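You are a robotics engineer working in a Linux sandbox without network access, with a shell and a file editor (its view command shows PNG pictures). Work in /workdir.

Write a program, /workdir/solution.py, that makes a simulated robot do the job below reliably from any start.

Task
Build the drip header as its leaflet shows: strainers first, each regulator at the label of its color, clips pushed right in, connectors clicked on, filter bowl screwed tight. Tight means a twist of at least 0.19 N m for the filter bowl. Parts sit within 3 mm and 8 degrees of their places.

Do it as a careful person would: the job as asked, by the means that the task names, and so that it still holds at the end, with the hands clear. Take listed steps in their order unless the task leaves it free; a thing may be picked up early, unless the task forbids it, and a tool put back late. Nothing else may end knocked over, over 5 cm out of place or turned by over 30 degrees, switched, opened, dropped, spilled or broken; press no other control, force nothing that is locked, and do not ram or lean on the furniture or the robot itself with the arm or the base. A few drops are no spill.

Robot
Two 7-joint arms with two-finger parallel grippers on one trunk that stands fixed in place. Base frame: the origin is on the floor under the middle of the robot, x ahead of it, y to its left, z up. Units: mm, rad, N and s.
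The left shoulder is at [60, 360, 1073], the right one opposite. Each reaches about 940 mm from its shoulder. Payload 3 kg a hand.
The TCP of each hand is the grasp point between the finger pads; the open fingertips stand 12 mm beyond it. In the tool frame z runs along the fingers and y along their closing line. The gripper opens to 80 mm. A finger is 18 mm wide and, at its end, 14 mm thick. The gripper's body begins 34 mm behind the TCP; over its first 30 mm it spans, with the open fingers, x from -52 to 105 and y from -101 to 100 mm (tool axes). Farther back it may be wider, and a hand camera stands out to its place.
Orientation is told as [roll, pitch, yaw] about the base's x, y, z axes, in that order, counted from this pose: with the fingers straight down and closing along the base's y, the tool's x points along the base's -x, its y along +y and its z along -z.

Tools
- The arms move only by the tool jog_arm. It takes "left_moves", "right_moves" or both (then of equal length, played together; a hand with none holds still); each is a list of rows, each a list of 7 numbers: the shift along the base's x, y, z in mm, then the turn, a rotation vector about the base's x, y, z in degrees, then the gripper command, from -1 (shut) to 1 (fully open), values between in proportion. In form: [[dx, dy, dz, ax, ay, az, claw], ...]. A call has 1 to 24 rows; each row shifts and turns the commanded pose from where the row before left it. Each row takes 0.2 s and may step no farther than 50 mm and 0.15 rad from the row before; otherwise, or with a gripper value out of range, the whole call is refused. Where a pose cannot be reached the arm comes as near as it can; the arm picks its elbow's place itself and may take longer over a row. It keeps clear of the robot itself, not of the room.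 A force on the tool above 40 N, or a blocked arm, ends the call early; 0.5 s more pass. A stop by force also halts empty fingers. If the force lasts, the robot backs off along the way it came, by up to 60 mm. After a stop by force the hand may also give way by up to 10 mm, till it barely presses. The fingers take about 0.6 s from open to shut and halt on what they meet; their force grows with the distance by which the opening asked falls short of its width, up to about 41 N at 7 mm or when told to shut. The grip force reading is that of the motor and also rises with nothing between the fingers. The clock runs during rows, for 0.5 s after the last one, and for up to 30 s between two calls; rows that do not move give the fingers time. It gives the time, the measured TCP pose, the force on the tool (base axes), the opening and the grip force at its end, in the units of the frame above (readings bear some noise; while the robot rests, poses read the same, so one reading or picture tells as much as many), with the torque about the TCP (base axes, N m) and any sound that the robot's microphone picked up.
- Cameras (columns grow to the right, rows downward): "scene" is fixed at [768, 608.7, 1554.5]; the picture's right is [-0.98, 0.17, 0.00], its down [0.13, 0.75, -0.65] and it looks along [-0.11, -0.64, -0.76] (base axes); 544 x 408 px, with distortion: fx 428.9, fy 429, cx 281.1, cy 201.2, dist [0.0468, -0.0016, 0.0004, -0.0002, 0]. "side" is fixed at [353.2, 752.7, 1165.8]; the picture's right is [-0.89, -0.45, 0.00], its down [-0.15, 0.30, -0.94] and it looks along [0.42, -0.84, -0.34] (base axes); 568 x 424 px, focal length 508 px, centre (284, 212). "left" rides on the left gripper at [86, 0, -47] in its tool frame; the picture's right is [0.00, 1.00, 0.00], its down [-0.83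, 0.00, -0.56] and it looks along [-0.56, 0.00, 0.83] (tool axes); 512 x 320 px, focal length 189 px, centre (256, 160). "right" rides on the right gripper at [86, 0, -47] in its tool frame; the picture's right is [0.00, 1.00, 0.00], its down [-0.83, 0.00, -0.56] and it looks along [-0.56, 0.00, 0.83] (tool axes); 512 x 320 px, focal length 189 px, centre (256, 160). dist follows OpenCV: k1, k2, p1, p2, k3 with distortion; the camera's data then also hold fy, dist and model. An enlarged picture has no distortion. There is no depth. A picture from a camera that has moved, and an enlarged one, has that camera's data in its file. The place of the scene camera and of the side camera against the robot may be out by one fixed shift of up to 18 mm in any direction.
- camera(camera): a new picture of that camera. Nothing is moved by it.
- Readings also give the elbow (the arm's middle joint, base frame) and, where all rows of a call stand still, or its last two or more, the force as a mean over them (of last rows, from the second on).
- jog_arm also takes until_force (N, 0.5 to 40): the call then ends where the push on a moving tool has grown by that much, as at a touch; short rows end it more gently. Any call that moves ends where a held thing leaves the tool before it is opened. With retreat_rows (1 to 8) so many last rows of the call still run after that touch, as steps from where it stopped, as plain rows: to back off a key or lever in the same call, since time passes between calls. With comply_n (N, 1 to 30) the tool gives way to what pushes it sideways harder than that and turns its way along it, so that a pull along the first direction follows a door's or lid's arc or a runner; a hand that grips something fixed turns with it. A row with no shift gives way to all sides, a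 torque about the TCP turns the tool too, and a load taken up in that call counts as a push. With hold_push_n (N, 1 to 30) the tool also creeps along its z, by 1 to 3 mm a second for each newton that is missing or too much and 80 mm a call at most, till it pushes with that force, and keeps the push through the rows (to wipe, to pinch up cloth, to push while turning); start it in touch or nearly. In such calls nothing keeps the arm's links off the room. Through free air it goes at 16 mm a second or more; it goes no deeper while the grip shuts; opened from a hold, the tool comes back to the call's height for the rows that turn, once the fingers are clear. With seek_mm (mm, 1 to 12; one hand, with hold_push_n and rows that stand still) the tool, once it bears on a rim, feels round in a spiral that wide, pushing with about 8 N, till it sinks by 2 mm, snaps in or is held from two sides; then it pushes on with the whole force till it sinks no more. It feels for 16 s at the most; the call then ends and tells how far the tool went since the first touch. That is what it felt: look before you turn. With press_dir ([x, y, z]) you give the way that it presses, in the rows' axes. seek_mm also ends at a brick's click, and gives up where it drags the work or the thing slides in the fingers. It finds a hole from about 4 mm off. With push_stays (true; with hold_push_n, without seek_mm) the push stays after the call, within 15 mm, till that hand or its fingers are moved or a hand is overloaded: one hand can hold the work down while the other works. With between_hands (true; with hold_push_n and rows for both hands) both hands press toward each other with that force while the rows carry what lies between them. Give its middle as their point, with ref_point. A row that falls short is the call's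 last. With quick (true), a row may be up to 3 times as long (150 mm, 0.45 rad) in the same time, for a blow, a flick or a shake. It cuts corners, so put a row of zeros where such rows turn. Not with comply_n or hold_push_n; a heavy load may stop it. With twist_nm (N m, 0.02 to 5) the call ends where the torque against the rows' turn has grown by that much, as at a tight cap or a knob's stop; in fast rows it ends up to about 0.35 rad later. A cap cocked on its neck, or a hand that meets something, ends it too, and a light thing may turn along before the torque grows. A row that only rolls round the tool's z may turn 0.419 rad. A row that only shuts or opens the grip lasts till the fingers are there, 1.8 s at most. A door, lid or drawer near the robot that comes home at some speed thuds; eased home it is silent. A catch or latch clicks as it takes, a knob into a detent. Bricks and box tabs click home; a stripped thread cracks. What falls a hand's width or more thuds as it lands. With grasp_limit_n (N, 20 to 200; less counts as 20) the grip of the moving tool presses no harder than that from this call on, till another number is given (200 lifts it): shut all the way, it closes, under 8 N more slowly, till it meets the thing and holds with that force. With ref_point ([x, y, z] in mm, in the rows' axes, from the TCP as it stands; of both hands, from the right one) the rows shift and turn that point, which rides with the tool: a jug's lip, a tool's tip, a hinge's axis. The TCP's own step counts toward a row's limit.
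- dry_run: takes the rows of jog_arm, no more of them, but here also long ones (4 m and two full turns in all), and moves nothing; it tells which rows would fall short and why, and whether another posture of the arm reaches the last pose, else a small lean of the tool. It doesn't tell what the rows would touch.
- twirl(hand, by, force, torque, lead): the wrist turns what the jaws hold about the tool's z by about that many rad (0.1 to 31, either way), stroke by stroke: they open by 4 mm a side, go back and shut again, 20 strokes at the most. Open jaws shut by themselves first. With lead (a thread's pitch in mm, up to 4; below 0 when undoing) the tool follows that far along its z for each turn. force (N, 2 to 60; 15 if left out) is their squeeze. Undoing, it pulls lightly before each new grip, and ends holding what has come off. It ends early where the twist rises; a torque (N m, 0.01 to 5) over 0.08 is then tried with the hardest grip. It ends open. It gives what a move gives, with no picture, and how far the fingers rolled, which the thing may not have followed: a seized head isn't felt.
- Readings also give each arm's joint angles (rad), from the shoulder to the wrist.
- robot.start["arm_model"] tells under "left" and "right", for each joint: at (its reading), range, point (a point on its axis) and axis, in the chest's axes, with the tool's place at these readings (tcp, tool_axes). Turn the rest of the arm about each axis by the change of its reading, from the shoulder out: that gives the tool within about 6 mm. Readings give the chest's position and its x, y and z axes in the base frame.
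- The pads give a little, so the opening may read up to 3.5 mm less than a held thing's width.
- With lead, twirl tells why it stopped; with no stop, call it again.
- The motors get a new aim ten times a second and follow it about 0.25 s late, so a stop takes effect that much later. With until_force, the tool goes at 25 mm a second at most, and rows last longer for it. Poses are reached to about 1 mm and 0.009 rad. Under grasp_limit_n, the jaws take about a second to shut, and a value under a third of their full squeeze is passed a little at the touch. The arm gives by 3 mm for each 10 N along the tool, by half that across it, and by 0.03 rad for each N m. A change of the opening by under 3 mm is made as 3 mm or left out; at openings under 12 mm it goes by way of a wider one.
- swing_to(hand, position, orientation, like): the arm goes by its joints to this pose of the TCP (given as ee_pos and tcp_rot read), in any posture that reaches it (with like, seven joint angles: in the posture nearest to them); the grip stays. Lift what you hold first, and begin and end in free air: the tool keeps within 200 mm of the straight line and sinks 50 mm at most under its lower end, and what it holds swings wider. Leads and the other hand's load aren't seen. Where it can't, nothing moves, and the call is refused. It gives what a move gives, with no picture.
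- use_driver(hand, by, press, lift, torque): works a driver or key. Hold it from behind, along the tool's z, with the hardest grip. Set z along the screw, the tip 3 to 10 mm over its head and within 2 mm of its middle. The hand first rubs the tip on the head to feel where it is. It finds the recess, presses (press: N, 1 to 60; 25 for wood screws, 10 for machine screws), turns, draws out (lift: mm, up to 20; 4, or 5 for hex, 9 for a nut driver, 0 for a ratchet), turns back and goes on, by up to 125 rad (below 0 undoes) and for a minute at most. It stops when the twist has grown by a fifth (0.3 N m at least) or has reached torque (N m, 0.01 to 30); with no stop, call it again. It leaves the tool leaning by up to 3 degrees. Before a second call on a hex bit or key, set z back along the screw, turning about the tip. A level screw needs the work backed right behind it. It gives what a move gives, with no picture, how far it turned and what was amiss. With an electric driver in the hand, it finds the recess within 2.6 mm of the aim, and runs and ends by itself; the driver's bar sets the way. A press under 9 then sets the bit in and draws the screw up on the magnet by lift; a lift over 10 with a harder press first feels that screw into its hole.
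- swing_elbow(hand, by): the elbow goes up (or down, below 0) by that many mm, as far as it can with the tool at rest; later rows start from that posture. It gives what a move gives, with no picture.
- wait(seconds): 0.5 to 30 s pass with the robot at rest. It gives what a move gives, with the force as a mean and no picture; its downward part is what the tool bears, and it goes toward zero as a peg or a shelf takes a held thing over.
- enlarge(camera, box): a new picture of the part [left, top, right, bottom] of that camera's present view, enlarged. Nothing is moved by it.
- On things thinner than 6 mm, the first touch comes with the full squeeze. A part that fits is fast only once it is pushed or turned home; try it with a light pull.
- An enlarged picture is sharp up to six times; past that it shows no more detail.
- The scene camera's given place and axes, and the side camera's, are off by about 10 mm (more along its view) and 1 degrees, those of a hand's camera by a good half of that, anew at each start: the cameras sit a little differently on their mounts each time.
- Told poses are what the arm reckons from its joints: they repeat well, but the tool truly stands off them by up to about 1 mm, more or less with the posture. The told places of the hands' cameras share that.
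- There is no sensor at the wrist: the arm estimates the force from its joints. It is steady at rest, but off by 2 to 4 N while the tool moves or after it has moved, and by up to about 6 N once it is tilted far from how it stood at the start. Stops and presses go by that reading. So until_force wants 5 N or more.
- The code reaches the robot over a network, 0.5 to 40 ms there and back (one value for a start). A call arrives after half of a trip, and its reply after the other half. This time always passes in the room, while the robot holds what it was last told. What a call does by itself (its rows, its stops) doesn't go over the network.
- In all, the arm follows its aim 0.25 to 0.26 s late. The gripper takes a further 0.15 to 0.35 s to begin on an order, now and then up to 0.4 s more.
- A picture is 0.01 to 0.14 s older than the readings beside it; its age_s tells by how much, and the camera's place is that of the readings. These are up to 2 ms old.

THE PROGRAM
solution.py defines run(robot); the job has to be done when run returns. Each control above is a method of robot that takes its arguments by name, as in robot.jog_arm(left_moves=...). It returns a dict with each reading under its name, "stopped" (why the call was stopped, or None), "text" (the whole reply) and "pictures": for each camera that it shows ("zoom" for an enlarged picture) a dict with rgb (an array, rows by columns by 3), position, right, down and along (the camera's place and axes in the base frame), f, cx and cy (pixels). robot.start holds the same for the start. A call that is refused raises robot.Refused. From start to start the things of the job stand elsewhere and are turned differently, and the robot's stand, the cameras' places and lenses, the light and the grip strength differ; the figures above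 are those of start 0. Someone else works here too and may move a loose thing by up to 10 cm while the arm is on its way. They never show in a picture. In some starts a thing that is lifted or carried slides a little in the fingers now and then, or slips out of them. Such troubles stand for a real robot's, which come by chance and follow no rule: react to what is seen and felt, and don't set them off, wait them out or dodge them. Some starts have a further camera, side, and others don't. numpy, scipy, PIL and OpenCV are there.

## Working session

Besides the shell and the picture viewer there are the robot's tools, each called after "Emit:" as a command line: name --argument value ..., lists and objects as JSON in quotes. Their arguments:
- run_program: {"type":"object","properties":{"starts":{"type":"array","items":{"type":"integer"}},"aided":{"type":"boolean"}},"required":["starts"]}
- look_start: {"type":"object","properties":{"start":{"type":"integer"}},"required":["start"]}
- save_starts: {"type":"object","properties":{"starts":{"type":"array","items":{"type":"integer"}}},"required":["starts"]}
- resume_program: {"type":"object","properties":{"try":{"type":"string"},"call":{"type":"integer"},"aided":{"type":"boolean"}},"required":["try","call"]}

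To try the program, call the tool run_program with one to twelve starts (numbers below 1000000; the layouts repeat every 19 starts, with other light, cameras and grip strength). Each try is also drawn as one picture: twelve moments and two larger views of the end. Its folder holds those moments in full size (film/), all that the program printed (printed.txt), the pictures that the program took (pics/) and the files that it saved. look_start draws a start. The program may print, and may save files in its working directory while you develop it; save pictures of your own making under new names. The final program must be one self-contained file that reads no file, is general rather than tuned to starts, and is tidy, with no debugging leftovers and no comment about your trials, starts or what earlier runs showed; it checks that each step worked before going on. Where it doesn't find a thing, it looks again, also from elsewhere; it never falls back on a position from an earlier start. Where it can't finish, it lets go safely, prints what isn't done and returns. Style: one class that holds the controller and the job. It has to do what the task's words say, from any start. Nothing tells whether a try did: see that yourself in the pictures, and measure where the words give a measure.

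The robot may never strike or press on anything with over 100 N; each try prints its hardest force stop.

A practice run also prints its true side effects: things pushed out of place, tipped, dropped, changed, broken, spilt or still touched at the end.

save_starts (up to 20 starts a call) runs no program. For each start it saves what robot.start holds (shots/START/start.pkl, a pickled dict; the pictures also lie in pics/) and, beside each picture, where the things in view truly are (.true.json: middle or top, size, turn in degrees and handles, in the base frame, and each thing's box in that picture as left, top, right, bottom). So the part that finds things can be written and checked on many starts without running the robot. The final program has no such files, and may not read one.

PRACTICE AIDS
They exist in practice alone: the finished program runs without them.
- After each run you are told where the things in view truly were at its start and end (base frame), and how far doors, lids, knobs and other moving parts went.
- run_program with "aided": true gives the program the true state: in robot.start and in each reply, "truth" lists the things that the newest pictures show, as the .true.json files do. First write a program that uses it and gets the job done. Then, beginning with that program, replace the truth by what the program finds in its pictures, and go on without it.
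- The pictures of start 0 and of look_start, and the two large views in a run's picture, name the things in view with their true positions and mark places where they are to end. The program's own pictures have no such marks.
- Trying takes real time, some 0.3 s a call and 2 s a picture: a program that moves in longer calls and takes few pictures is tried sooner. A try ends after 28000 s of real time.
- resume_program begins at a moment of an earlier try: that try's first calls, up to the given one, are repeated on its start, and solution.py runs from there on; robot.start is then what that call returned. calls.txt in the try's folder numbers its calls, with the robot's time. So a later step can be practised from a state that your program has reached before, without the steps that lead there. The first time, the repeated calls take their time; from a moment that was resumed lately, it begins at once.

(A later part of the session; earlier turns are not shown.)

Emit:
run_program --starts '[108,118,119,120,121,122,123,124,125,126,127,128]'

```text
start 108: the program ran to its end; ended at 1495 s after 716 calls; force stops 0; side effects: none; picture: runs/055_start108/film.png
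truly, at the start (base frame, mm): mesh strainer middle [578.0, 133.0, 769.0], turned -64.0 degrees; green flow regulator middle [845.0, -456.0, 777.0], turned 134.0 degrees; locking clip middle [655.0, 55.0, 749.0], turned -34.0 degrees; mesh strainer middle [632.0, 155.0, 769.0], turned 136.0 degrees; red flow regulator middle [723.0, -318.0, 781.0], turned -90.0 degrees; locking clip middle [640.0, -19.0, 749.0], turned -110.0 degrees; mesh strainer middle [582.0, 194.0, 769.0], turned -128.0 degrees; yellow flow regulator middle [819.0, -379.0, 777.0], turned -103.0 degrees; locking clip middle [559.0, -69.0, 749.0], turned -28.0 degrees; mesh strainer middle [679.0, 372.0, 769.0], turned 67.0 degrees; blue flow regulator middle [785.0, -496.0, 777.0], turned -10.0 degrees; locking clip middle [652.0, -172.0, 749.0], turned -57.0 degrees; filter screen middle [695.0, 229.0, 770.0], turned -127.0 degrees; hose connector middle [642.0, -287.0, 753.0], turned 54.0 degrees; hose connector middle [638.0, -352.0, 753.0], turned 6.0 degrees; hose connector middle [587.0, -485.0, 753.0], turned -18.0 degrees
truly, at the end (base frame, mm): mesh strainer middle [775.0, -5.0, 813.0], turned 121.0 degrees; green flow regulator middle [775.0, -5.0, 840.0], turned 107.0 degrees; locking clip middle [762.0, -5.0, 825.0], turned -89.0 degrees; mesh strainer middle [775.0, -135.0, 813.0], turned -51.0 degrees; red flow regulator middle [776.0, -70.0, 840.0], turned 99.0 degrees; locking clip middle [763.0, -200.0, 825.0], turned -90.0 degrees; mesh strainer middle [775.0, -200.0, 813.0], turned -162.0 degrees; yellow flow regulator middle [776.0, -135.0, 840.0], turned -79.0 degrees; locking clip middle [762.0, -135.0, 825.0], turned -89.0 degrees; mesh strainer middle [775.0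, -70.0, 813.0], turned -148.0 degrees; blue flow regulator middle [776.0, -200.0, 840.0], turned -19.0 degrees; locking clip middle [763.0, -71.0, 825.0], turned -90.0 degrees; filter screen middle [775.0, 85.0, 838.0], turned -142.0 degrees; hose connector middle [776.0, -200.0, 881.0], turned -159.0 degrees; hose connector middle [775.0, -5.0, 881.0], turned 121.0 degrees; hose connector middle [776.0, -70.0, 881.0], turned -160.0 degrees
Setback: the right arm was stopped: stopped in row 4 (right hand): the held thing left the tool; the commanded pose is now the measured one
Setback: the right arm was stopped: stopped in row 5 (right hand): the held thing left the tool; the commanded pose is now the measured one
Setback: the right arm was stopped: stopped in row 6 (right hand): the held thing left the tool; the commanded pose is now the measured one
The drip header is built.

start 118: the program ran to its end; ended at 1189 s after 589 calls; force stops 0; side effects: none; picture: runs/055_start118/film.png
truly, at the start (base frame, mm): mesh strainer middle [692.0, 186.0, 769.0], turned -60.0 degrees; green flow regulator middle [802.0, -534.0, 777.0], turned -48.0 degrees; locking clip middle [659.0, 39.0, 749.0], turned 134.0 degrees; mesh strainer middle [659.0, 105.0, 769.0], turned 164.0 degrees; red flow regulator middle [705.0, -322.0, 777.0], turned 153.0 degrees; locking clip middle [592.0, -51.0, 749.0], turned 169.0 degrees; mesh strainer middle [574.0, 115.0, 769.0], turned -70.0 degrees; yellow flow regulator middle [763.0, -326.0, 777.0], turned 111.0 degrees; locking clip middle [662.0, -112.0, 749.0], turned -16.0 degrees; mesh strainer middle [650.0, 268.0, 769.0], turned -118.0 degrees; blue flow regulator middle [601.0, -526.0, 777.0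], turned 104.0 degrees; locking clip middle [669.0, -199.0, 749.0], turned -6.0 degrees; filter screen middle [804.0, 308.0, 770.0], turned 122.0 degrees; hose connector middle [589.0, -217.0, 753.0], turned 96.0 degrees; hose connector middle [625.0, -291.0, 753.0], turned -21.0 degrees; hose connector middle [603.0, -435.0, 753.0], turned -178.0 degrees
truly, at the end (base frame, mm): mesh strainer middle [775.0, -185.0, 813.0], turned -92.0 degrees; green flow regulator middle [775.0, -54.0, 840.0], turned -10.0 degrees; locking clip middle [763.0, -119.0, 825.0], turned -90.0 degrees; mesh strainer middle [775.0, -251.0, 813.0], turned 134.0 degrees; red flow regulator middle [775.0, -120.0, 840.0], turned -19.0 degrees; locking clip middle [763.0, -250.0, 825.0], turned -89.0 degrees; mesh strainer middle [775.0, -55.0, 813.0], turned 105.0 degrees; yellow flow regulator middle [776.0, -185.0, 840.0], turned -5.0 degrees; locking clip middle [763.0, -55.0, 825.0], turned -89.0 degrees; mesh strainer middle [775.0, -120.0, 813.0], turned 41.0 degrees; blue flow regulator middle [775.0, -250.0, 840.0], turned -48.0 degrees; locking clip middle [762.0, -186.0, 825.0], turned -90.0 degrees; filter screen middle [775.0, 35.0, 838.0], turned 104.0 degrees; hose connector middle [775.0, -54.0, 881.0], turned 77.0 degrees; hose connector middle [776.0, -120.0, 881.0], turned -161.0 degrees; hose connector middle [776.0, -185.0, 881.0], turned -161.0 degrees
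The drip header is built.

start 119: the program ran to its end; ended at 1346 s after 653 calls; force stops 0; side effects: none; picture: runs/055_start119/film.png
truly, at the start (base frame, mm): mesh strainer middle [618.0, 148.0, 769.0], turned -48.0 degrees; green flow regulator middle [877.0, -350.0, 777.0], turned 45.0 degrees; locking clip middle [683.0, 108.0, 749.0], turned 50.0 degrees; mesh strainer middle [630.0, 190.0, 769.0], turned 167.0 degrees; red flow regulator middle [723.0, -268.0, 781.0], turned -90.0 degrees; locking clip middle [655.0, 43.0, 749.0], turned 75.0 degrees; mesh strainer middle [739.0, 317.0, 769.0], turned 166.0 degrees; yellow flow regulator middle [787.0, -268.0, 781.0], turned -90.0 degrees; locking clip middle [608.0, -42.0, 749.0], turned 140.0 degrees; mesh strainer middle [715.0, 265.0, 769.0], turned 94.0 degrees; blue flow regulator middle [723.0, -332.0, 781.0], turned -90.0 degrees; locking clip middle [571.0, -169.0, 749.0], turned 165.0 degrees; filter screen middle [730.0, 416.0, 770.0], turned 21.0 degrees; hose connector middle [641.0, -120.0, 753.0], turned 127.0 degrees; hose connector middle [636.0, -220.0, 753.0], turned 0.0 degrees; hose connector middle [585.0, -284.0, 753.0], turned -141.0 degrees
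truly, at the end (base frame, mm): mesh strainer middle [775.0, -20.0, 813.0], turned 119.0 degrees; green flow regulator middle [775.0, 45.0, 840.0], turned 59.0 degrees; locking clip middle [763.0, 45.0, 825.0], turned -90.0 degrees; mesh strainer middle [775.0, 45.0, 813.0], turned -12.0 degrees; red flow regulator middle [775.0, -20.0, 840.0], turned -72.0 degrees; locking clip middle [762.0, -20.0, 825.0], turned -90.0 degrees; mesh strainer middle [775.0, -150.0, 813.0], turned -139.0 degrees; yellow flow regulator middle [776.0, -85.0, 840.0], turned 43.0 degrees; locking clip middle [762.0, -85.0, 825.0], turned -91.0 degrees; mesh strainer middle [775.0, -85.0, 813.0], turned -142.0 degrees; blue flow regulator middle [775.0, -150.0, 840.0], turned 96.0 degrees; locking clip middle [762.0, -150.0, 825.0], turned -91.0 degrees; filter screen middle [775.0, 136.0, 838.0], turned -178.0 degrees; hose connector middle [775.0, -150.0, 881.0], turned -160.0 degrees; hose connector middle [776.0, -85.0, 881.0], turned -159.0 degrees; hose connector middle [775.0, 45.0, 881.0], turned 19.0 degrees
The drip header is built.

start 120: the program ran to its end; ended at 1138 s after 577 calls; force stops 0; side effects: none; picture: runs/055_start120/film.png
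truly, at the start (base frame, mm): mesh strainer middle [608.0, 152.0, 769.0], turned -108.0 degrees; green flow regulator middle [871.0, -425.0, 777.0], turned -10.0 degrees; locking clip middle [659.0, 80.0, 749.0], turned -110.0 degrees; mesh strainer middle [675.0, 201.0, 769.0], turned -93.0 degrees; red flow regulator middle [735.0, -263.0, 767.0], turned 144.0 degrees; locking clip middle [645.0, 12.0, 749.0], turned -149.0 degrees; mesh strainer middle [751.0, 182.0, 769.0], turned 159.0 degrees; yellow flow regulator middle [825.0, -340.0, 777.0], turned -47.0 degrees; locking clip middle [682.0, -77.0, 749.0], turned 170.0 degrees; mesh strainer middle [613.0, 246.0, 769.0], turned 148.0 degrees; blue flow regulator middle [769.0, -483.0, 754.0], turned -176.0 degrees; locking clip middle [617.0, -147.0, 749.0], turned -93.0 degrees; filter screen middle [930.0, 279.0, 770.0], turned -176.0 degrees; hose connector middle [585.0, -248.0, 753.0], turned 63.0 degrees; hose connector middle [681.0, -286.0, 753.0], turned 22.0 degrees; hose connector middle [640.0, -383.0, 753.0], turned -82.0 degrees
truly, at the end (base frame, mm): mesh strainer middle [775.0, -200.0, 813.0], turned -142.0 degrees; green flow regulator middle [775.0, -5.0, 840.0], turned 16.0 degrees; locking clip middle [762.0, -5.0, 825.0], turned -90.0 degrees; mesh strainer middle [775.0, -5.0, 813.0], turned -114.0 degrees; red flow regulator middle [775.0, -70.0, 840.0], turned 77.0 degrees; locking clip middle [763.0, -200.0, 825.0], turned -90.0 degrees; mesh strainer middle [775.0, -135.0, 813.0], turned -107.0 degrees; yellow flow regulator middle [775.0, -135.0, 840.0], turned -23.0 degrees; locking clip middle [762.0, -134.0, 825.0], turned -91.0 degrees; mesh strainer middle [776.0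, -70.0, 813.0], turned -54.0 degrees; blue flow regulator middle [775.0, -200.0, 840.0], turned -56.0 degrees; locking clip middle [762.0, -70.0, 825.0], turned -89.0 degrees; filter screen middle [774.0, 85.0, 838.0], turned 163.0 degrees; hose connector middle [775.0, -5.0, 881.0], turned 91.0 degrees; hose connector middle [775.0, -70.0, 881.0], turned -159.0 degrees; hose connector middle [775.0, -200.0, 881.0], turned -170.0 degrees
The drip header is built.

start 121: the program ran to its end; ended at 1524 s after 548 calls; force stops 0; side effects: none; picture: runs/055_start121/film.png
truly, at the start (base frame, mm): mesh strainer middle [577.0, 65.0, 769.0], turned 155.0 degrees; green flow regulator middle [814.0, -459.0, 777.0], turned -102.0 degrees; locking clip middle [643.0, 77.0, 749.0], turned -134.0 degrees; mesh strainer middle [751.0, 236.0, 769.0], turned -88.0 degrees; red flow regulator middle [723.0, -318.0, 781.0], turned -90.0 degrees; locking clip middle [616.0, -11.0, 749.0], turned -98.0 degrees; mesh strainer middle [613.0, 172.0, 769.0], turned -89.0 degrees; yellow flow regulator middle [864.0, -251.0, 754.0], turned -21.0 degrees; locking clip middle [588.0, -73.0, 749.0], turned 2.0 degrees; mesh strainer middle [702.0, 260.0, 769.0], turned 139.0 degrees; blue flow regulator middle [748.0, -477.0, 754.0], turned -2.0 degrees; locking clip middle [587.0, -165.0, 749.0], turned 35.0 degrees; filter screen middle [831.0, 331.0, 770.0], turned -171.0 degrees; hose connector middle [671.0, -156.0, 753.0], turned -56.0 degrees; hose connector middle [640.0, -291.0, 753.0], turned -3.0 degrees; hose connector middle [583.0, -258.0, 753.0], turned 179.0 degrees
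truly, at the end (base frame, mm): mesh strainer middle [775.0, -4.0, 813.0], turned -16.0 degrees; green flow regulator middle [814.0, -459.0, 777.0], turned -102.0 degrees; locking clip middle [643.0, 77.0, 749.0], turned -134.0 degrees; mesh strainer middle [932.0, 71.0, 750.0], turned -145.0 degrees; red flow regulator middle [723.0, -318.0, 781.0], turned -90.0 degrees; locking clip middle [616.0, -11.0, 749.0], turned -98.0 degrees; mesh strainer middle [776.0, -200.0, 813.0], turned -119.0 degrees; yellow flow regulator middle [864.0, -251.0, 754.0], turned -21.0 degrees; locking clip middle [588.0, -73.0, 749.0], turned 2.0 degrees; mesh strainer middle [775.0, -70.0, 813.0], turned -75.0 degrees; blue flow regulator middle [748.0, -477.0, 754.0], turned -2.0 degrees; locking clip middle [587.0, -165.0, 749.0], turned 35.0 degrees; filter screen middle [831.0, 331.0, 770.0], turned -171.0 degrees; hose connector middle [671.0, -156.0, 753.0], turned -56.0 degrees; hose connector middle [640.0, -291.0, 753.0], turned -3.0 degrees; hose connector middle [583.0, -258.0, 753.0], turned 179.0 degrees
Setback: the left arm was stopped: stopped in row 15 (left hand): the held thing left the tool; the commanded pose is now the measured one
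Setback: no strainer was found that can be taken to its place
Setback: no strainer was found that can be taken to its place
Setback: no strainer was found that can be taken to its place
Setback: no strainer was found that can be taken to its place
Setback: no strainer was found that can be taken to its place
Setback: no strainer was found that can be taken to its place
Setback: no strainer was found that can be taken to its place
Setback: no strainer was found that can be taken to its place
Setback: no strainer was found that can be taken to its place
Setback: no strainer was found that can be taken to its place
Setback: no strainer was found that can be taken to its place
Setback: no strainer was found that can be taken to its place
Setback: no strainer was found that can be taken to its place
Setback: no strainer was found that can be taken to its place
Not done, as the work does not get on. Still to mount: strainer, green regulator, red regulator, yellow regulator, blue regulator, clip, clip, clip, clip, connector, connector, connector, connector, screen, bowl. The bowl is not screwed tight.

start 122: the program ran to its end; ended at 1220 s after 591 calls; force stops 0; side effects: none; picture: runs/055_start122/film.png
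truly, at the start (base frame, mm): mesh strainer middle [632.0, 220.0, 769.0], turned -131.0 degrees; green flow regulator middle [925.0, -331.0, 777.0], turned -29.0 degrees; locking clip middle [706.0, 192.0, 749.0], turned -168.0 degrees; mesh strainer middle [677.0, 329.0, 769.0], turned -1.0 degrees; red flow regulator middle [773.0, -218.0, 781.0], turned -90.0 degrees; locking clip middle [646.0, 123.0, 749.0], turned -179.0 degrees; mesh strainer middle [739.0, 297.0, 769.0], turned -161.0 degrees; yellow flow regulator middle [837.0, -218.0, 781.0], turned -90.0 degrees; locking clip middle [699.0, 1.0, 749.0], turned 134.0 degrees; mesh strainer middle [742.0, 436.0, 769.0], turned -47.0 degrees; blue flow regulator middle [773.0, -282.0, 781.0], turned -90.0 degrees; locking clip middle [658.0, -107.0, 749.0], turned 65.0 degrees; filter screen middle [655.0, 387.0, 770.0], turned -102.0 degrees; hose connector middle [684.0, -162.0, 753.0], turned -93.0 degrees; hose connector middle [689.0, -223.0, 753.0], turned -162.0 degrees; hose connector middle [656.0, -300.0, 753.0], turned -34.0 degrees
truly, at the end (base frame, mm): mesh strainer middle [825.0, -35.0, 813.0], turned 38.0 degrees; green flow regulator middle [825.0, 96.0, 840.0], turned -27.0 degrees; locking clip middle [813.0, 95.0, 825.0], turned -90.0 degrees; mesh strainer middle [825.0, 30.0, 813.0], turned 164.0 degrees; red flow regulator middle [825.0, 30.0, 840.0], turned -65.0 degrees; locking clip middle [813.0, 30.0, 825.0], turned -90.0 degrees; mesh strainer middle [825.0, -101.0, 813.0], turned -62.0 degrees; yellow flow regulator middle [825.0, -35.0, 840.0], turned -155.0 degrees; locking clip middle [812.0, -100.0, 825.0], turned -90.0 degrees; mesh strainer middle [826.0,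 95.0, 813.0], turned 156.0 degrees; blue flow regulator middle [825.0, -100.0, 840.0], turned -78.0 degrees; locking clip middle [812.0, -34.0, 825.0], turned -90.0 degrees; filter screen middle [826.0, 185.0, 838.0], turned -29.0 degrees; hose connector middle [825.0, -100.0, 881.0], turned 80.0 degrees; hose connector middle [825.0, -35.0, 881.0], turned 80.0 degrees; hose connector middle [825.0, 30.0, 881.0], turned 122.0 degrees
The drip header is built.

start 123: the program ran to its end; ended at 1197 s after 604 calls; force stops 0; side effects: none; picture: runs/055_start123/film.png
truly, at the start (base frame, mm): mesh strainer middle [602.0, 183.0, 769.0], turned -132.0 degrees; green flow regulator middle [838.0, -361.0, 777.0], turned -139.0 degrees; locking clip middle [663.0, 72.0, 749.0], turned 48.0 degrees; mesh strainer middle [606.0, 238.0, 769.0], turned -101.0 degrees; red flow regulator middle [723.0, -268.0, 781.0], turned -90.0 degrees; locking clip middle [573.0, 30.0, 749.0], turned -132.0 degrees; mesh strainer middle [684.0, 288.0, 769.0], turned -173.0 degrees; yellow flow regulator middle [757.0, -224.0, 777.0], turned 177.0 degrees; locking clip middle [595.0, -37.0, 749.0], turned -70.0 degrees; mesh strainer middle [581.0, 362.0, 769.0], turned 95.0 degrees; blue flow regulator middle [723.0, -332.0, 781.0], turned -90.0 degrees; locking clip middle [579.0, -174.0, 749.0], turned 44.0 degrees; filter screen middle [889.0, 360.0, 770.0], turned 53.0 degrees; hose connector middle [681.0, -97.0, 753.0], turned -36.0 degrees; hose connector middle [631.0, -244.0, 753.0], turned -177.0 degrees; hose connector middle [657.0, -353.0, 753.0], turned 80.0 degrees
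truly, at the end (base frame, mm): mesh strainer middle [774.0, -19.0, 813.0], turned 40.0 degrees; green flow regulator middle [775.0, 46.0, 840.0], turned -122.0 degrees; locking clip middle [763.0, -86.0, 825.0], turned -89.0 degrees; mesh strainer middle [775.0, -151.0, 813.0], turned 58.0 degrees; red flow regulator middle [774.0, -20.0, 840.0], turned 95.0 degrees; locking clip middle [763.0, 46.0, 825.0], turned -90.0 degrees; mesh strainer middle [776.0, -85.0, 813.0], turned -20.0 degrees; yellow flow regulator middle [775.0, -86.0, 840.0], turned 72.0 degrees; locking clip middle [762.0, -150.0, 825.0], turned -91.0 degrees; mesh strainer middle [775.0, 45.0, 813.0], turned -106.0 degrees; blue flow regulator middle [775.0, -150.0, 840.0], turned 90.0 degrees; locking clip middle [762.0, -20.0, 825.0], turned -90.0 degrees; filter screen middle [775.0, 136.0, 838.0], turned 35.0 degrees; hose connector middle [775.0, -150.0, 881.0], turned 43.0 degrees; hose connector middle [775.0, -86.0, 881.0], turned -162.0 degrees; hose connector middle [775.0, 46.0, 881.0], turned 89.0 degrees
The drip header is built.

start 124: the program ran to its end; ended at 1317 s after 639 calls; force stops 0; side effects: none; picture: runs/055_start124/film.png
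truly, at the start (base frame, mm): mesh strainer middle [671.0, 54.0, 769.0], turned 41.0 degrees; green flow regulator middle [874.0, -347.0, 777.0], turned -27.0 degrees; locking clip middle [604.0, 111.0, 749.0], turned -35.0 degrees; mesh strainer middle [621.0, 182.0, 769.0], turned -95.0 degrees; red flow regulator middle [691.0, -271.0, 777.0], turned -19.0 degrees; locking clip middle [601.0, 40.0, 749.0], turned -81.0 degrees; mesh strainer middle [703.0, 339.0, 769.0], turned -75.0 degrees; yellow flow regulator middle [763.0, -226.0, 777.0], turned 57.0 degrees; locking clip middle [644.0, -40.0, 749.0], turned 68.0 degrees; mesh strainer middle [726.0, 432.0, 769.0], turned 128.0 degrees; blue flow regulator middle [723.0, -332.0, 781.0], turned -90.0 degrees; locking clip middle [650.0, -114.0, 749.0], turned -100.0 degrees; filter screen middle [666.0, 154.0, 770.0], turned 16.0 degrees; hose connector middle [620.0, -170.0, 753.0], turned 11.0 degrees; hose connector middle [558.0, -258.0, 753.0], turned 80.0 degrees; hose connector middle [657.0, -346.0, 762.0], turned -60.0 degrees
truly, at the end (base frame, mm): mesh strainer middle [775.0, 45.0, 813.0], turned 36.0 degrees; green flow regulator middle [774.0, 45.0, 840.0], turned -14.0 degrees; locking clip middle [763.0, -20.0, 825.0], turned -90.0 degrees; mesh strainer middle [776.0, -19.0, 813.0], turned 83.0 degrees; red flow regulator middle [775.0, -20.0, 840.0], turned -12.0 degrees; locking clip middle [762.0, 46.0, 825.0], turned -91.0 degrees; mesh strainer middle [775.0, -151.0, 813.0], turned 13.0 degrees; yellow flow regulator middle [775.0, -85.0, 840.0], turned -48.0 degrees; locking clip middle [762.0, -150.0, 825.0], turned -90.0 degrees; mesh strainer middle [775.0, -85.0, 813.0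], turned -52.0 degrees; blue flow regulator middle [776.0, -150.0, 840.0], turned 94.0 degrees; locking clip middle [762.0, -85.0, 825.0], turned -90.0 degrees; filter screen middle [775.0, 134.0, 838.0], turned -165.0 degrees; hose connector middle [775.0, 45.0, 881.0], turned 84.0 degrees; hose connector middle [776.0, -150.0, 881.0], turned -159.0 degrees; hose connector middle [775.0, -20.0, 881.0], turned 132.0 degrees
Setback: the left arm was stopped: stopped in row 1 (left hand): the held thing left the tool; the commanded pose is now the measured one
The drip header is built.

start 125: the program ran to its end; ended at 1217 s after 595 calls; force stops 0; side effects: none; picture: runs/055_start125/film.png
truly, at the start (base frame, mm): mesh strainer middle [640.0, 7.0, 769.0], turned 75.0 degrees; green flow regulator middle [874.0, -320.0, 777.0], turned -34.0 degrees; locking clip middle [697.0, 135.0, 749.0], turned 171.0 degrees; mesh strainer middle [722.0, 218.0, 769.0], turned -118.0 degrees; red flow regulator middle [773.0, -268.0, 781.0], turned -90.0 degrees; locking clip middle [711.0, 74.0, 749.0], turned -96.0 degrees; mesh strainer middle [722.0, 342.0, 769.0], turned 162.0 degrees; yellow flow regulator middle [837.0, -210.0, 777.0], turned -148.0 degrees; locking clip middle [717.0, -7.0, 749.0], turned 7.0 degrees; mesh strainer middle [672.0, 251.0, 769.0], turned 5.0 degrees; blue flow regulator middle [848.0, -421.0, 777.0], turned -176.0 degrees; locking clip middle [691.0, -165.0, 749.0], turned -96.0 degrees; filter screen middle [626.0, 241.0, 770.0], turned 88.0 degrees; hose connector middle [604.0, -136.0, 753.0], turned -114.0 degrees; hose connector middle [713.0, -242.0, 762.0], turned -92.0 degrees; hose connector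 middle [629.0, -236.0, 753.0], turned 14.0 degrees
truly, at the end (base frame, mm): mesh strainer middle [825.0, 45.0, 813.0], turned -154.0 degrees; green flow regulator middle [824.0, 45.0, 840.0], turned -60.0 degrees; locking clip middle [813.0, -85.0, 825.0], turned -91.0 degrees; mesh strainer middle [825.0, -85.0, 813.0], turned -17.0 degrees; red flow regulator middle [825.0, -20.0, 840.0], turned -74.0 degrees; locking clip middle [812.0, -150.0, 825.0], turned -90.0 degrees; mesh strainer middle [825.0, -20.0, 813.0], turned -1.0 degrees; yellow flow regulator middle [825.0, -85.0, 840.0], turned 147.0 degrees; locking clip middle [812.0, 44.0, 825.0], turned -88.0 degrees; mesh strainer middle [826.0, -150.0, 813.0], turned -29.0 degrees; blue flow regulator middle [825.0, -150.0, 840.0], turned -157.0 degrees; locking clip middle [813.0, -21.0, 825.0], turned -90.0 degrees; filter screen middle [825.0, 135.0, 838.0], turned -99.0 degrees; hose connector middle [825.0, -150.0, 881.0], turned 180.0 degrees; hose connector middle [825.0, -20.0, 881.0], turned 94.0 degrees; hose connector middle [824.0, 45.0, 881.0], turned 100.0 degrees
The drip header is built.

start 126: the program ran to its end; ended at 1332 s after 665 calls; force stops 0; side effects: none; picture: runs/055_start126/film.png
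truly, at the start (base frame, mm): mesh strainer middle [630.0, 278.0, 769.0], turned -111.0 degrees; green flow regulator middle [872.0, -181.0, 777.0], turned -103.0 degrees; locking clip middle [673.0, 250.0, 749.0], turned 175.0 degrees; mesh strainer middle [735.0, 280.0, 769.0], turned -89.0 degrees; red flow regulator middle [773.0, -118.0, 781.0], turned -90.0 degrees; locking clip middle [700.0, 167.0, 749.0], turned -99.0 degrees; mesh strainer middle [827.0, 470.0, 769.0], turned -77.0 degrees; yellow flow regulator middle [773.0, -72.0, 754.0], turned -108.0 degrees; locking clip middle [706.0, 115.0, 749.0], turned 89.0 degrees; mesh strainer middle [634.0, 411.0, 769.0], turned 50.0 degrees; blue flow regulator middle [799.0, -322.0, 777.0], turned 150.0 degrees; locking clip middle [719.0, 43.0, 749.0], turned 6.0 degrees; filter screen middle [716.0, 345.0, 770.0], turned -178.0 degrees; hose connector middle [647.0, 66.0, 753.0], turned -78.0 degrees; hose connector middle [722.0, -55.0, 753.0], turned 173.0 degrees; hose connector middle [673.0, -134.0, 753.0], turned 90.0 degrees
truly, at the end (base frame, mm): mesh strainer middle [825.0, 131.0, 813.0], turned 69.0 degrees; green flow regulator middle [824.0, 195.0, 840.0], turned -65.0 degrees; locking clip middle [812.0, 0.0, 825.0], turned -89.0 degrees; mesh strainer middle [825.0, 65.0, 813.0], turned 164.0 degrees; red flow regulator middle [825.0, 129.0, 840.0], turned -85.0 degrees; locking clip middle [812.0, 194.0, 825.0], turned -89.0 degrees; mesh strainer middle [825.0, 196.0, 813.0], turned -8.0 degrees; yellow flow regulator middle [825.0, 65.0, 840.0], turned 21.0 degrees; locking clip middle [812.0, 129.0, 825.0], turned -89.0 degrees; mesh strainer middle [825.0, 0.0, 813.0],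 turned -154.0 degrees; blue flow regulator middle [825.0, 0.0, 840.0], turned 168.0 degrees; locking clip middle [812.0, 65.0, 825.0], turned -89.0 degrees; filter screen middle [825.0, 284.0, 838.0], turned -99.0 degrees; hose connector middle [825.0, 65.0, 881.0], turned 107.0 degrees; hose connector middle [825.0, 0.0, 881.0], turned 170.0 degrees; hose connector middle [825.0, 129.0, 881.0], turned 131.0 degrees
The drip header is built.

start 127: the program ran to its end; ended at 1346 s after 654 calls; force stops 0; side effects: none; picture: runs/055_start127/film.png
truly, at the start (base frame, mm): mesh strainer middle [578.0, 133.0, 769.0], turned -64.0 degrees; green flow regulator middle [845.0, -456.0, 777.0], turned 134.0 degrees; locking clip middle [655.0, 55.0, 749.0], turned -34.0 degrees; mesh strainer middle [632.0, 155.0, 769.0], turned 136.0 degrees; red flow regulator middle [723.0, -318.0, 781.0], turned -90.0 degrees; locking clip middle [640.0, -19.0, 749.0], turned -110.0 degrees; mesh strainer middle [582.0, 194.0, 769.0], turned -128.0 degrees; yellow flow regulator middle [819.0, -379.0, 777.0], turned -103.0 degrees; locking clip middle [559.0, -69.0, 749.0], turned -28.0 degrees; mesh strainer middle [679.0, 372.0, 769.0], turned 67.0 degrees; blue flow regulator middle [785.0, -496.0, 777.0], turned -10.0 degrees; locking clip middle [652.0, -172.0, 749.0], turned -57.0 degrees; filter screen middle [695.0, 229.0, 770.0], turned -127.0 degrees; hose connector middle [642.0, -287.0, 753.0], turned 54.0 degrees; hose connector middle [638.0, -352.0, 753.0], turned 6.0 degrees; hose connector middle [587.0, -485.0, 753.0], turned -18.0 degrees
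truly, at the end (base frame, mm): mesh strainer middle [776.0, -135.0, 813.0], turned 114.0 degrees; green flow regulator middle [775.0, -5.0, 840.0], turned 88.0 degrees; locking clip middle [763.0, -71.0, 825.0], turned -89.0 degrees; mesh strainer middle [776.0, -200.0, 813.0], turned 107.0 degrees; red flow regulator middle [775.0, -70.0, 840.0], turned -76.0 degrees; locking clip middle [762.0, -200.0, 825.0], turned -89.0 degrees; mesh strainer middle [775.0, -70.0, 813.0], turned 40.0 degrees; yellow flow regulator middle [775.0, -135.0, 840.0], turned -76.0 degrees; locking clip middle [762.0, -5.0, 825.0], turned -90.0 degrees; mesh strainer middle [775.0, -5.0, 813.0], turned -133.0 degrees; blue flow regulator middle [775.0, -200.0, 840.0], turned 12.0 degrees; locking clip middle [763.0, -136.0, 825.0], turned -89.0 degrees; filter screen middle [775.0, 85.0, 838.0], turned -133.0 degrees; hose connector middle [775.0, -135.0, 881.0], turned -161.0 degrees; hose connector middle [775.0, -5.0, 881.0], turned 120.0 degrees; hose connector middle [775.0, -70.0, 881.0], turned -166.0 degrees
Setback: the clip is not where it was
Setback: the right arm was stopped: stopped in row 13 (right hand): the held thing left the tool; the commanded pose is now the measured one
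The drip header is built.

start 128: the program ran to its end; ended at 1455 s after 712 calls; force stops 0; side effects: none; picture: runs/055_start128/film.png
truly, at the start (base frame, mm): mesh strainer middle [748.0, 128.0, 769.0], turned -1.0 degrees; green flow regulator middle [887.0, -332.0, 781.0], turned -90.0 degrees; locking clip middle [757.0, 194.0, 749.0], turned -11.0 degrees; mesh strainer middle [712.0, 249.0, 769.0], turned 168.0 degrees; red flow regulator middle [823.0, -268.0, 781.0], turned -90.0 degrees; locking clip middle [706.0, 26.0, 749.0], turned 74.0 degrees; mesh strainer middle [766.0, 314.0, 769.0], turned -111.0 degrees; yellow flow regulator middle [935.0, -230.0, 754.0], turned 180.0 degrees; locking clip middle [756.0, -33.0, 749.0], turned -84.0 degrees; mesh strainer middle [689.0, 403.0, 769.0], turned -69.0 degrees; blue flow regulator middle [839.0, -423.0, 777.0], turned 179.0 degrees; locking clip middle [682.0, -149.0, 749.0], turned -158.0 degrees; filter screen middle [677.0, 126.0, 770.0], turned -84.0 degrees; hose connector middle [779.0, -190.0, 753.0], turned -176.0 degrees; hose connector middle [705.0, -223.0, 753.0], turned -81.0 degrees; hose connector middle [716.0, -325.0, 753.0], turned 160.0 degrees
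truly, at the end (base frame, mm): mesh strainer middle [874.0, -21.0, 813.0], turned -19.0 degrees; green flow regulator middle [875.0, 45.0, 840.0], turned -99.0 degrees; locking clip middle [863.0, 45.0, 825.0], turned -89.0 degrees; mesh strainer middle [875.0, -85.0, 813.0], turned 154.0 degrees; red flow regulator middle [875.0, -21.0, 840.0], turned -81.0 degrees; locking clip middle [862.0, -21.0, 825.0], turned -90.0 degrees; mesh strainer middle [875.0, -149.0, 813.0], turned 94.0 degrees; yellow flow regulator middle [874.0, -85.0, 840.0], turned 122.0 degrees; locking clip middle [862.0, -85.0, 825.0], turned -90.0 degrees; mesh strainer middle [875.0, 46.0, 813.0], turned 81.0 degrees; blue flow regulator middle [875.0, -150.0, 840.0], turned -162.0 degrees; locking clip middle [862.0, -151.0, 825.0], turned -89.0 degrees; filter screen middle [875.0, 136.0, 838.0], turned 96.0 degrees; hose connector middle [874.0, -85.0, 881.0], turned 110.0 degrees; hose connector middle [875.0, 45.0, 881.0], turned 89.0 degrees; hose connector middle [875.0, -21.0, 881.0], turned 109.0 degrees
The drip header is built.
```

```bash
cd /workdir; cat runs/055_start121/log.txt | cut -c1-200 | head -90; ls runs/055_start121 | head -50
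```

```text
header left 9 [775.54  -4.74 739.4 ] 0.85
header right 9 [774.9   -4.8  740.19] 0.81
('green', 'red', 'yellow', 'blue')
rack [ 755.12 -349.26  739.8 ] 0.69 0.61
green regulator 1 [ 814. -459.  777.] 1.00 0.75/0.72
red regulator 1 [ 723. -318.  781.] 1.00 0.68/0.71
yellow regulator 1 [ 864. -250.  754.] 0.00 0.78/0.68
blue regulator 1 [ 748. -478.  753.] 0.00 0.83/0.73
connector 4 [ 583. -258.  752.] 0.00 0.72/0.68 [ 640. -291.  753.] 0.00 0.68/0.63 [ 650. -362.  754.] 0.00 0.66/0.59 [ 671. -155.  753.] 0.00 0.68/0.57
bowl 1 [815. 230. 783.] 1.00 0.73/0.69
screen 1 [832. 331. 770.] 1.00 0.66/0.82
clip 4 [643.  77. 748.] 1.00 0.87/0.89 [616. -10. 749.] 1.00 0.74/0.88 [588. -73. 749.] 1.00 0.87/0.78 [ 587. -165.  748.] 1.00 0.82/0.79
strainer 4 [578.  65. 769.] 1.00 0.64/0.73 [703. 260. 769.] 1.00 0.62/0.74 [751. 236. 769.] 1.00 0.66/0.71 [614. 172. 769.] 1.00 0.65/0.68
ERRAND 114.5 insert strainer left 0.03 0.0 6.8 [577.85  64.68 794.8 ] [-0.5   0.28 -0.82] [ 0.54 -0.2  -0.82]
 hover [-1.06  0.19  0.15] [-0. -0. -0.] 0.53 0.92
 hover [-0.77  0.5   0.47] [-0. -0. -0.] 0.57 0.9
 grip 5.8 43.8
 grip 5.8 44.4
 held [-0.32  0.07  0.25] [0.47 0.2  0.34] 0.77 0.39
 base [-0.25 -0.12  0.4 ] 0.92
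 eased 5.85 [ 0.1 -0.3  1. ]
 seated 0.3:0.40/0.86 1.4:0.40/0.81 4.6:0.33/0.71 14.0:0.22/0.70 [0.37 0.77 0.27] [0. 0. 0.]
ERRAND 192.8 insert strainer right 0.02 -195.0 6.8 [613.87 172.14 794.8 ] [ 0.44  0.37 -0.82] [ 0.56  0.1  -0.82]
 hover [-0.74 -0.09  0.27] [-0.  0.  0.] 0.53 0.87
 hover [-0.66 -0.28  0.77] [-0.    0.   -0.01] 0.64 0.92
 grip 5.2 44.0
 grip 5.2 43.9
 held [-0.05 -0.01 -0.03] [0.02 0.05 0.03] 0.76 0.49
 base [ 0.24 -0.17  0.54] 0.8
 eased 6.71 [-0.2  0.2  2.6]
 seated 1.5:0.39/0.76 2.4:0.39/0.84 10.1:0.27/0.75 15.0:0.30/0.71 [ 0.92 -1.29  1.55] [-0.03 -0.01  0.  ]
ERRAND 244.6 insert strainer left 0.02 -65.0 6.8 [702.94 259.91 794.8 ] [-0.57 -0.06 -0.82] [ 0.5  -0.29 -0.82]
 hover [-0.86 -0.21  0.12] [-0. -0. -0.] 0.53 0.89
 hover [-0.73 -0.01  0.54] [-0.   -0.   -0.01] 0.59 0.94
 grip 5.5 43.7
 grip 5.5 43.9
 held [-0.35 -0.3   0.32] [0.2  0.04 0.14] 0.74 0.29
 base [-0.17 -0.14  0.42] 0.91
 eased 6.67 [0.6 0.5 0.6]
 seated 0.1:0.40/0.86 1.0:0.40/0.85 3.2:0.38/0.79 15.0:0.13/0.75 [-0.05  0.42  0.08] [0.01 0.01 0.  ]
ERRAND 293.1 insert strainer left 0.13 -130.0 6.8 [751.01 236.21 794.8 ] [ 0.56  0.11 -0.82] [ 0.5  -0.29 -0.82]
 hover [-0.41 -0.01  0.33] [ 0.    0.01 -0.  ] 0.56 0.86
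 hover [-0.18 -0.02  0.04] [ 0.  0. -0.] 0.66 0.92
 grip 5.8 43.9
  stop 317.9 stopped in row 15 (left hand): the held thing left the tool; the commanded pose is now the measured one {} 22 [ 4.4  -7.66 15.3   0.2   0.51 -0.69 -1.  ] [801.9 -16.1 913.3] [ 0.49 -0.13 
SETBACK 317.9 the left arm was stopped: stopped in row 15 (left hand): the held thing left the tool; the commanded pose is now the measured one
 seated 0.4:-0.41/0.15 5.1:-0.43/0.20 10.5:-0.47/0.37 16.1:-0.50/0.30 [-0.31  0.34  0.44] [-0.01 -0.02 -0.  ]
green regulator 1 [ 814. -459.  777.] 1.00 0.74/0.71
red regulator 1 [ 723. -318.  782.] 1.00 0.67/0.69
yellow regulator 1 [ 864. -249.  754.] 0.00 0.78/0.62
blue regulator 1 [ 748. -478.  753.] 0.00 0.82/0.65
connector 4 [ 640. -291.  753.] 0.00 0.68/0.68 [ 650. -362.  753.] 0.00 0.63/0.69 [ 583. -258.  752.] 0.00 0.72/0.60 [ 671. -155.  753.] 0.00 0.75/0.54
bowl 1 [815. 230. 783.] 1.00 0.80/0.63
screen 1 [832. 331. 770.] 1.00 0.70/0.80
clip 4 [616. -10. 748.] 1.00 0.87/0.89 [643.  77. 748.] 1.00 0.80/0.86 [ 587. -165.  748.] 1.00 0.84/0.83 [588. -73. 748.] 1.00 0.75/0.86
strainer 1 [933.  71. 750.] 0.00 0.74/0.58
SETBACK 385.2 no strainer was found that can be taken to its place
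green regulator 1 [ 814. -459.  778.] 1.00 0.77/0.72
red regulator 1 [ 723. -318.  781.] 1.00 0.67/0.65
yellow regulator 1 [ 865. -250.  754.] 0.00 0.76/0.58
blue regulator 1 [ 747. -478.  754.] 0.00 0.83/0.73
connector 4 [ 671. -156.  752.] 0.00 0.75/0.65 [ 650. -362.  753.] 0.00 0.72/0.65 [ 583. -258.  752.] 0.00 0.70/0.62 [ 640. -291.  752.] 0.00 0.71/0.59
bowl 1 [816. 230. 782.] 1.00 0.73/0.66
screen 1 [832. 331. 769.] 1.00 0.70/0.83
clip 4 [588. -73. 748.] 1.00 0.89/0.90 [643.  77. 748.] 1.00 0.80/0.86 [616. -10. 748.] 1.00 0.65/0.89 [ 588. -165.  748.] 1.00 0.79/0.80
strainer 1 [933.  71. 750.] 0.00 0.74/0.55
SETBACK 472.4 no strainer was found that can be taken to its place
green regulator 1 [ 814. -459.  777.] 1.00 0.75/0.71
red regulator 1 [ 723. -318.  781.] 1.00 0.66/0.62
yellow regulator 1 [ 864. -250.  754.] 0.00 0.80/0.68
blue regulator 1 [ 748. -478.  754.] 0.00 0.82/0.74
connector 4 [ 583. -258.  752.] 0.00 0.71/0.69 [ 640. -291.  753.] 0.00 0.71/0.67 [ 650. -362.  754.] 0.00 0.68/0.64 [ 671. -155.  753.] 0.00 0.72/0.56
bowl 1 [816. 230. 783.] 1.00 0.73/0.65
screen 1 [832. 331. 770.] 1.00 0.66/0.76
clip 4 [616. -11. 748.] 1.00 0.81/0.92 [643.  77. 748.] 1.00 0.86/0.85 [588. -73. 748.] 1.00 0.88/0.82 [ 587. -165.  748.] 1.00 0.79/0.82
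strainer 1 [934.  71. 750.] 0.00 0.76/0.65
SETBACK 557.9 no strainer was found that can be taken to its place
green regulator 1 [ 814. -459.  777.] 1.00 0.74/0.69
red regulator 1 [ 723. -318.  781.] 1.00 0.65/0.71
yellow regulator 1 [ 864. -250.  754.] 0.00 0.77/0.62
blue regulator 1 [ 748. -478.  754.] 0.00 0.82/0.63
connector 4 [ 641. -291.  752.] 0.00 0.68/0.68 [ 651. -363.  753.] 0.00 0.64/0.65 [ 583. -258.  751.] 0.00 0.72/0.59 [ 671. -156.  752.] 0.00 0.74/0.53
bowl 1 [815. 230. 782.] 1.00 0.80/0.65
screen 1 [832. 331. 769.] 1.00 0.69/0.76
clip 4 [616. -10. 748.] 1.00 0.87/0.84 [643.  77. 748.] 1.00 0.80/0.82 [ 587. -165.  747.] 1.00 0.85/0.78 [588. -73. 748.] 1.00 0.74/0.82
strainer 1 [932.  71. 750.] 0.00 0.72/0.60
SETBACK 642.3 no strainer was found that can be taken to its place
green regulator 1 [ 813. -459.  778.] 1.00 0.77/0.69
red regulator 1 [ 723. -318.  781.] 1.00 0.68/0.67
yellow regulator 1 [ 864. -250.  754.] 0.00 0.76/0.65
calls.txt
dump001.pkl
dump002.pkl
dump003.pkl
dump004.pkl
dump005.pkl
dump006.pkl
dump007.pkl
dump008.pkl
dump009.pkl
dump010.pkl
dump011.pkl
film
film.png
log.txt
pics
printed.txt
solution.py
state0114.pkl
state0192.pkl
state0244.pkl
state0293.pkl
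state0385.pkl
state0472.pkl
state0557.pkl
state0642.pkl
state0730.pkl
state0819.pkl
state0902.pkl
state0989.pkl
state1073.pkl
state1153.pkl
state1237.pkl
state1320.pkl
state1405.pkl
state1493.pkl
```

View /workdir/runs/055_start121/film.png

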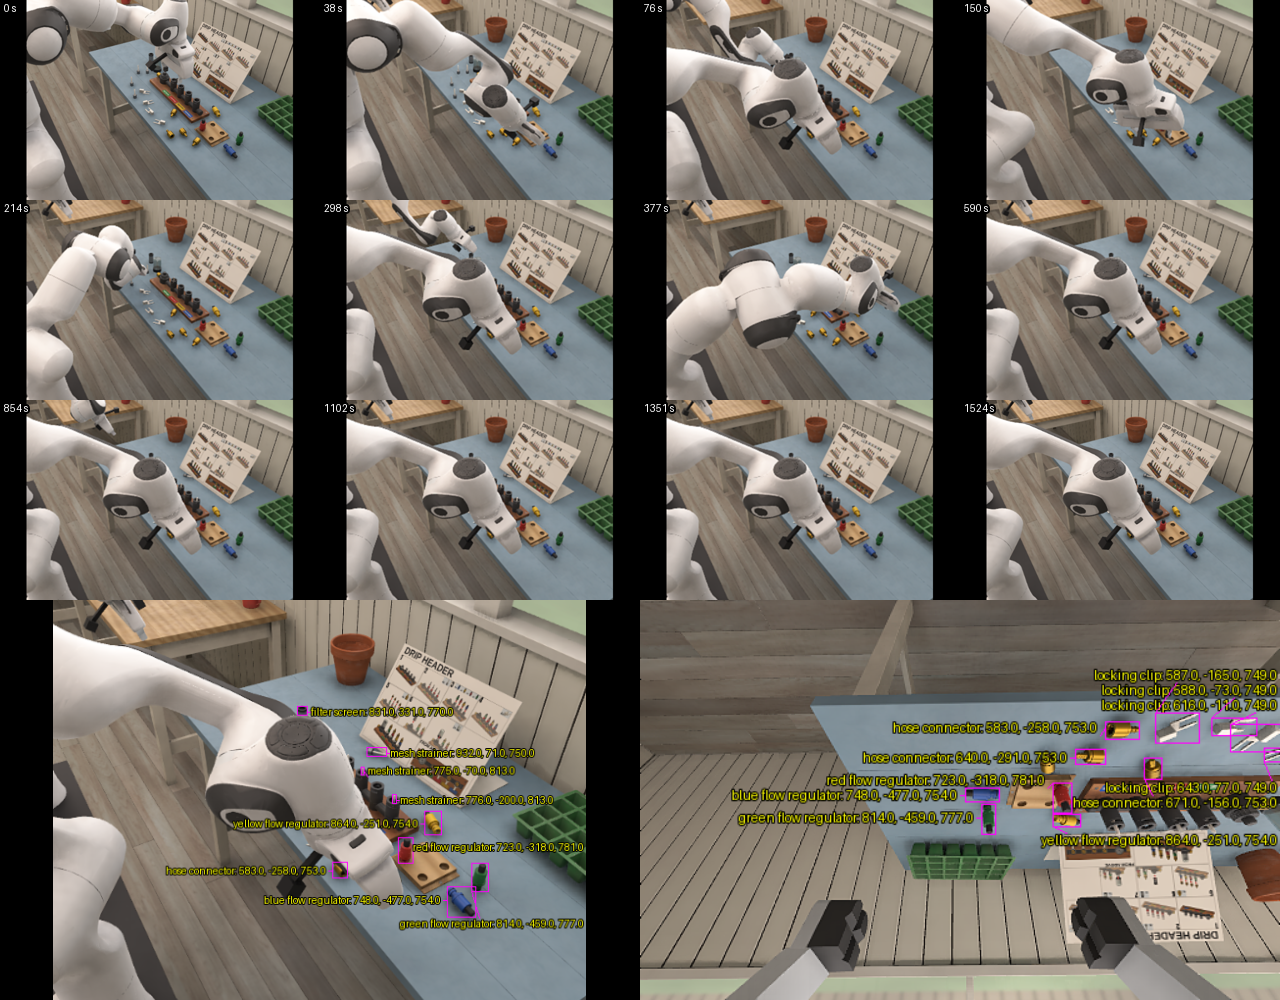

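```bash
cd /workdir; cat dev/drops.py; dev/py dev/drops.py 2>&1 | tail -90
```

```text
from plans import *
def settle_pose(j,p,T):
    k=p.kind; rest=max(k.rests,key=lambda r:r[2,2]*T[2,2]+np.sqrt(max(0,1-r[2,2]**2)*max(0,1-T[2,2]**2)) if p.body.round else r[2,:3]@T[2,:3])
    if p.name=='clip' and T[2,2]>0.55: rest=k.rests[0]
    W=yawed(p.body,rest,5); ax=2 if p.body.round else 0
    w=max(W,key=lambda w:w[:3,ax]@T[:3,ax]); c=middle(p.body,T)
    return shifted(c[0],c[1],j.bench)@w
def trial(seed):
    rng=np.random.default_rng(seed); i=seed%19; j=world(i)
    name=NAMES[seed%len(NAMES)]; pl=[q for q in j.places if q.name==name]; pl=pl[rng.integers(len(pl))]
    for q in j.places:
        if q.step<=pl.step and q is not pl:
            j.fixed.append(thing(q.name,j.header.pose@q.seat)); d=next(p for p in j.loose if p.name==q.name); j.loose=[p for p in j.loose if p is not d]
    p=next(p for p in j.loose if p.name==name); k=p.kind
    R=relief(j.terrain,j.others(p)); hx,hy=j.header.pose[:2,3]
    rest=k.rests[rng.integers(1,len(k.rests))] if rng.random()<.85 else k.rests[0]
    for _ in range(1000):
        T=shifted(rng.uniform(560,hx+30),rng.uniform(-450,450),j.bench)@rng.permutation(yawed(p.body,rest,10))[0]
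        if overlap(R,T[None],hull_points(p.body))[0]<0.5: break
    p.pose=T; out=[f'{seed} {name} r{[r is rest for r in k.rests].index(True)} {(middle(p.body,T)-j.header.pose[:3,3]).round()[:2]} {T[:3,2 if p.body.round else 0].round(1)}']; t0=time.time()
    for n in range(7):
        try: e=j.plan([pl])
        except RuntimeError: out.append('FAIL'); break
        out.append(f'{e.deed.__name__}{"" if e.part is p else "("+e.part.name+")"} {e.cost:.0f} w{e.grip.width:.0f}')
        if e.place: break
        if not any(abs(r[2,2]-e.target[2,2])<.01 for r in e.part.kind.rests): out.append(f'tipped {e.target[2,2]:.2f}'); e.part.pose=settle_pose(j,e.part,e.target)
        else: e.part.pose=e.target if e.deed==j.drag else e.drop@inverted(e.grip.pose)
    else: out.append('LOOP')
    return ' | '.join(out)+f' {time.time()-t0:.0f}s'
NAMES=['strainer','red regulator','clip','connector','screen','bowl','clip']
if __name__=='__main__':
  with Pool(2) as p:
    for r in p.imap(trial,range(int(sys.argv[1]),int(sys.argv[2])) if len(sys.argv)==3 else map(int,sys.argv[1:])): print(r,flush=True)
```

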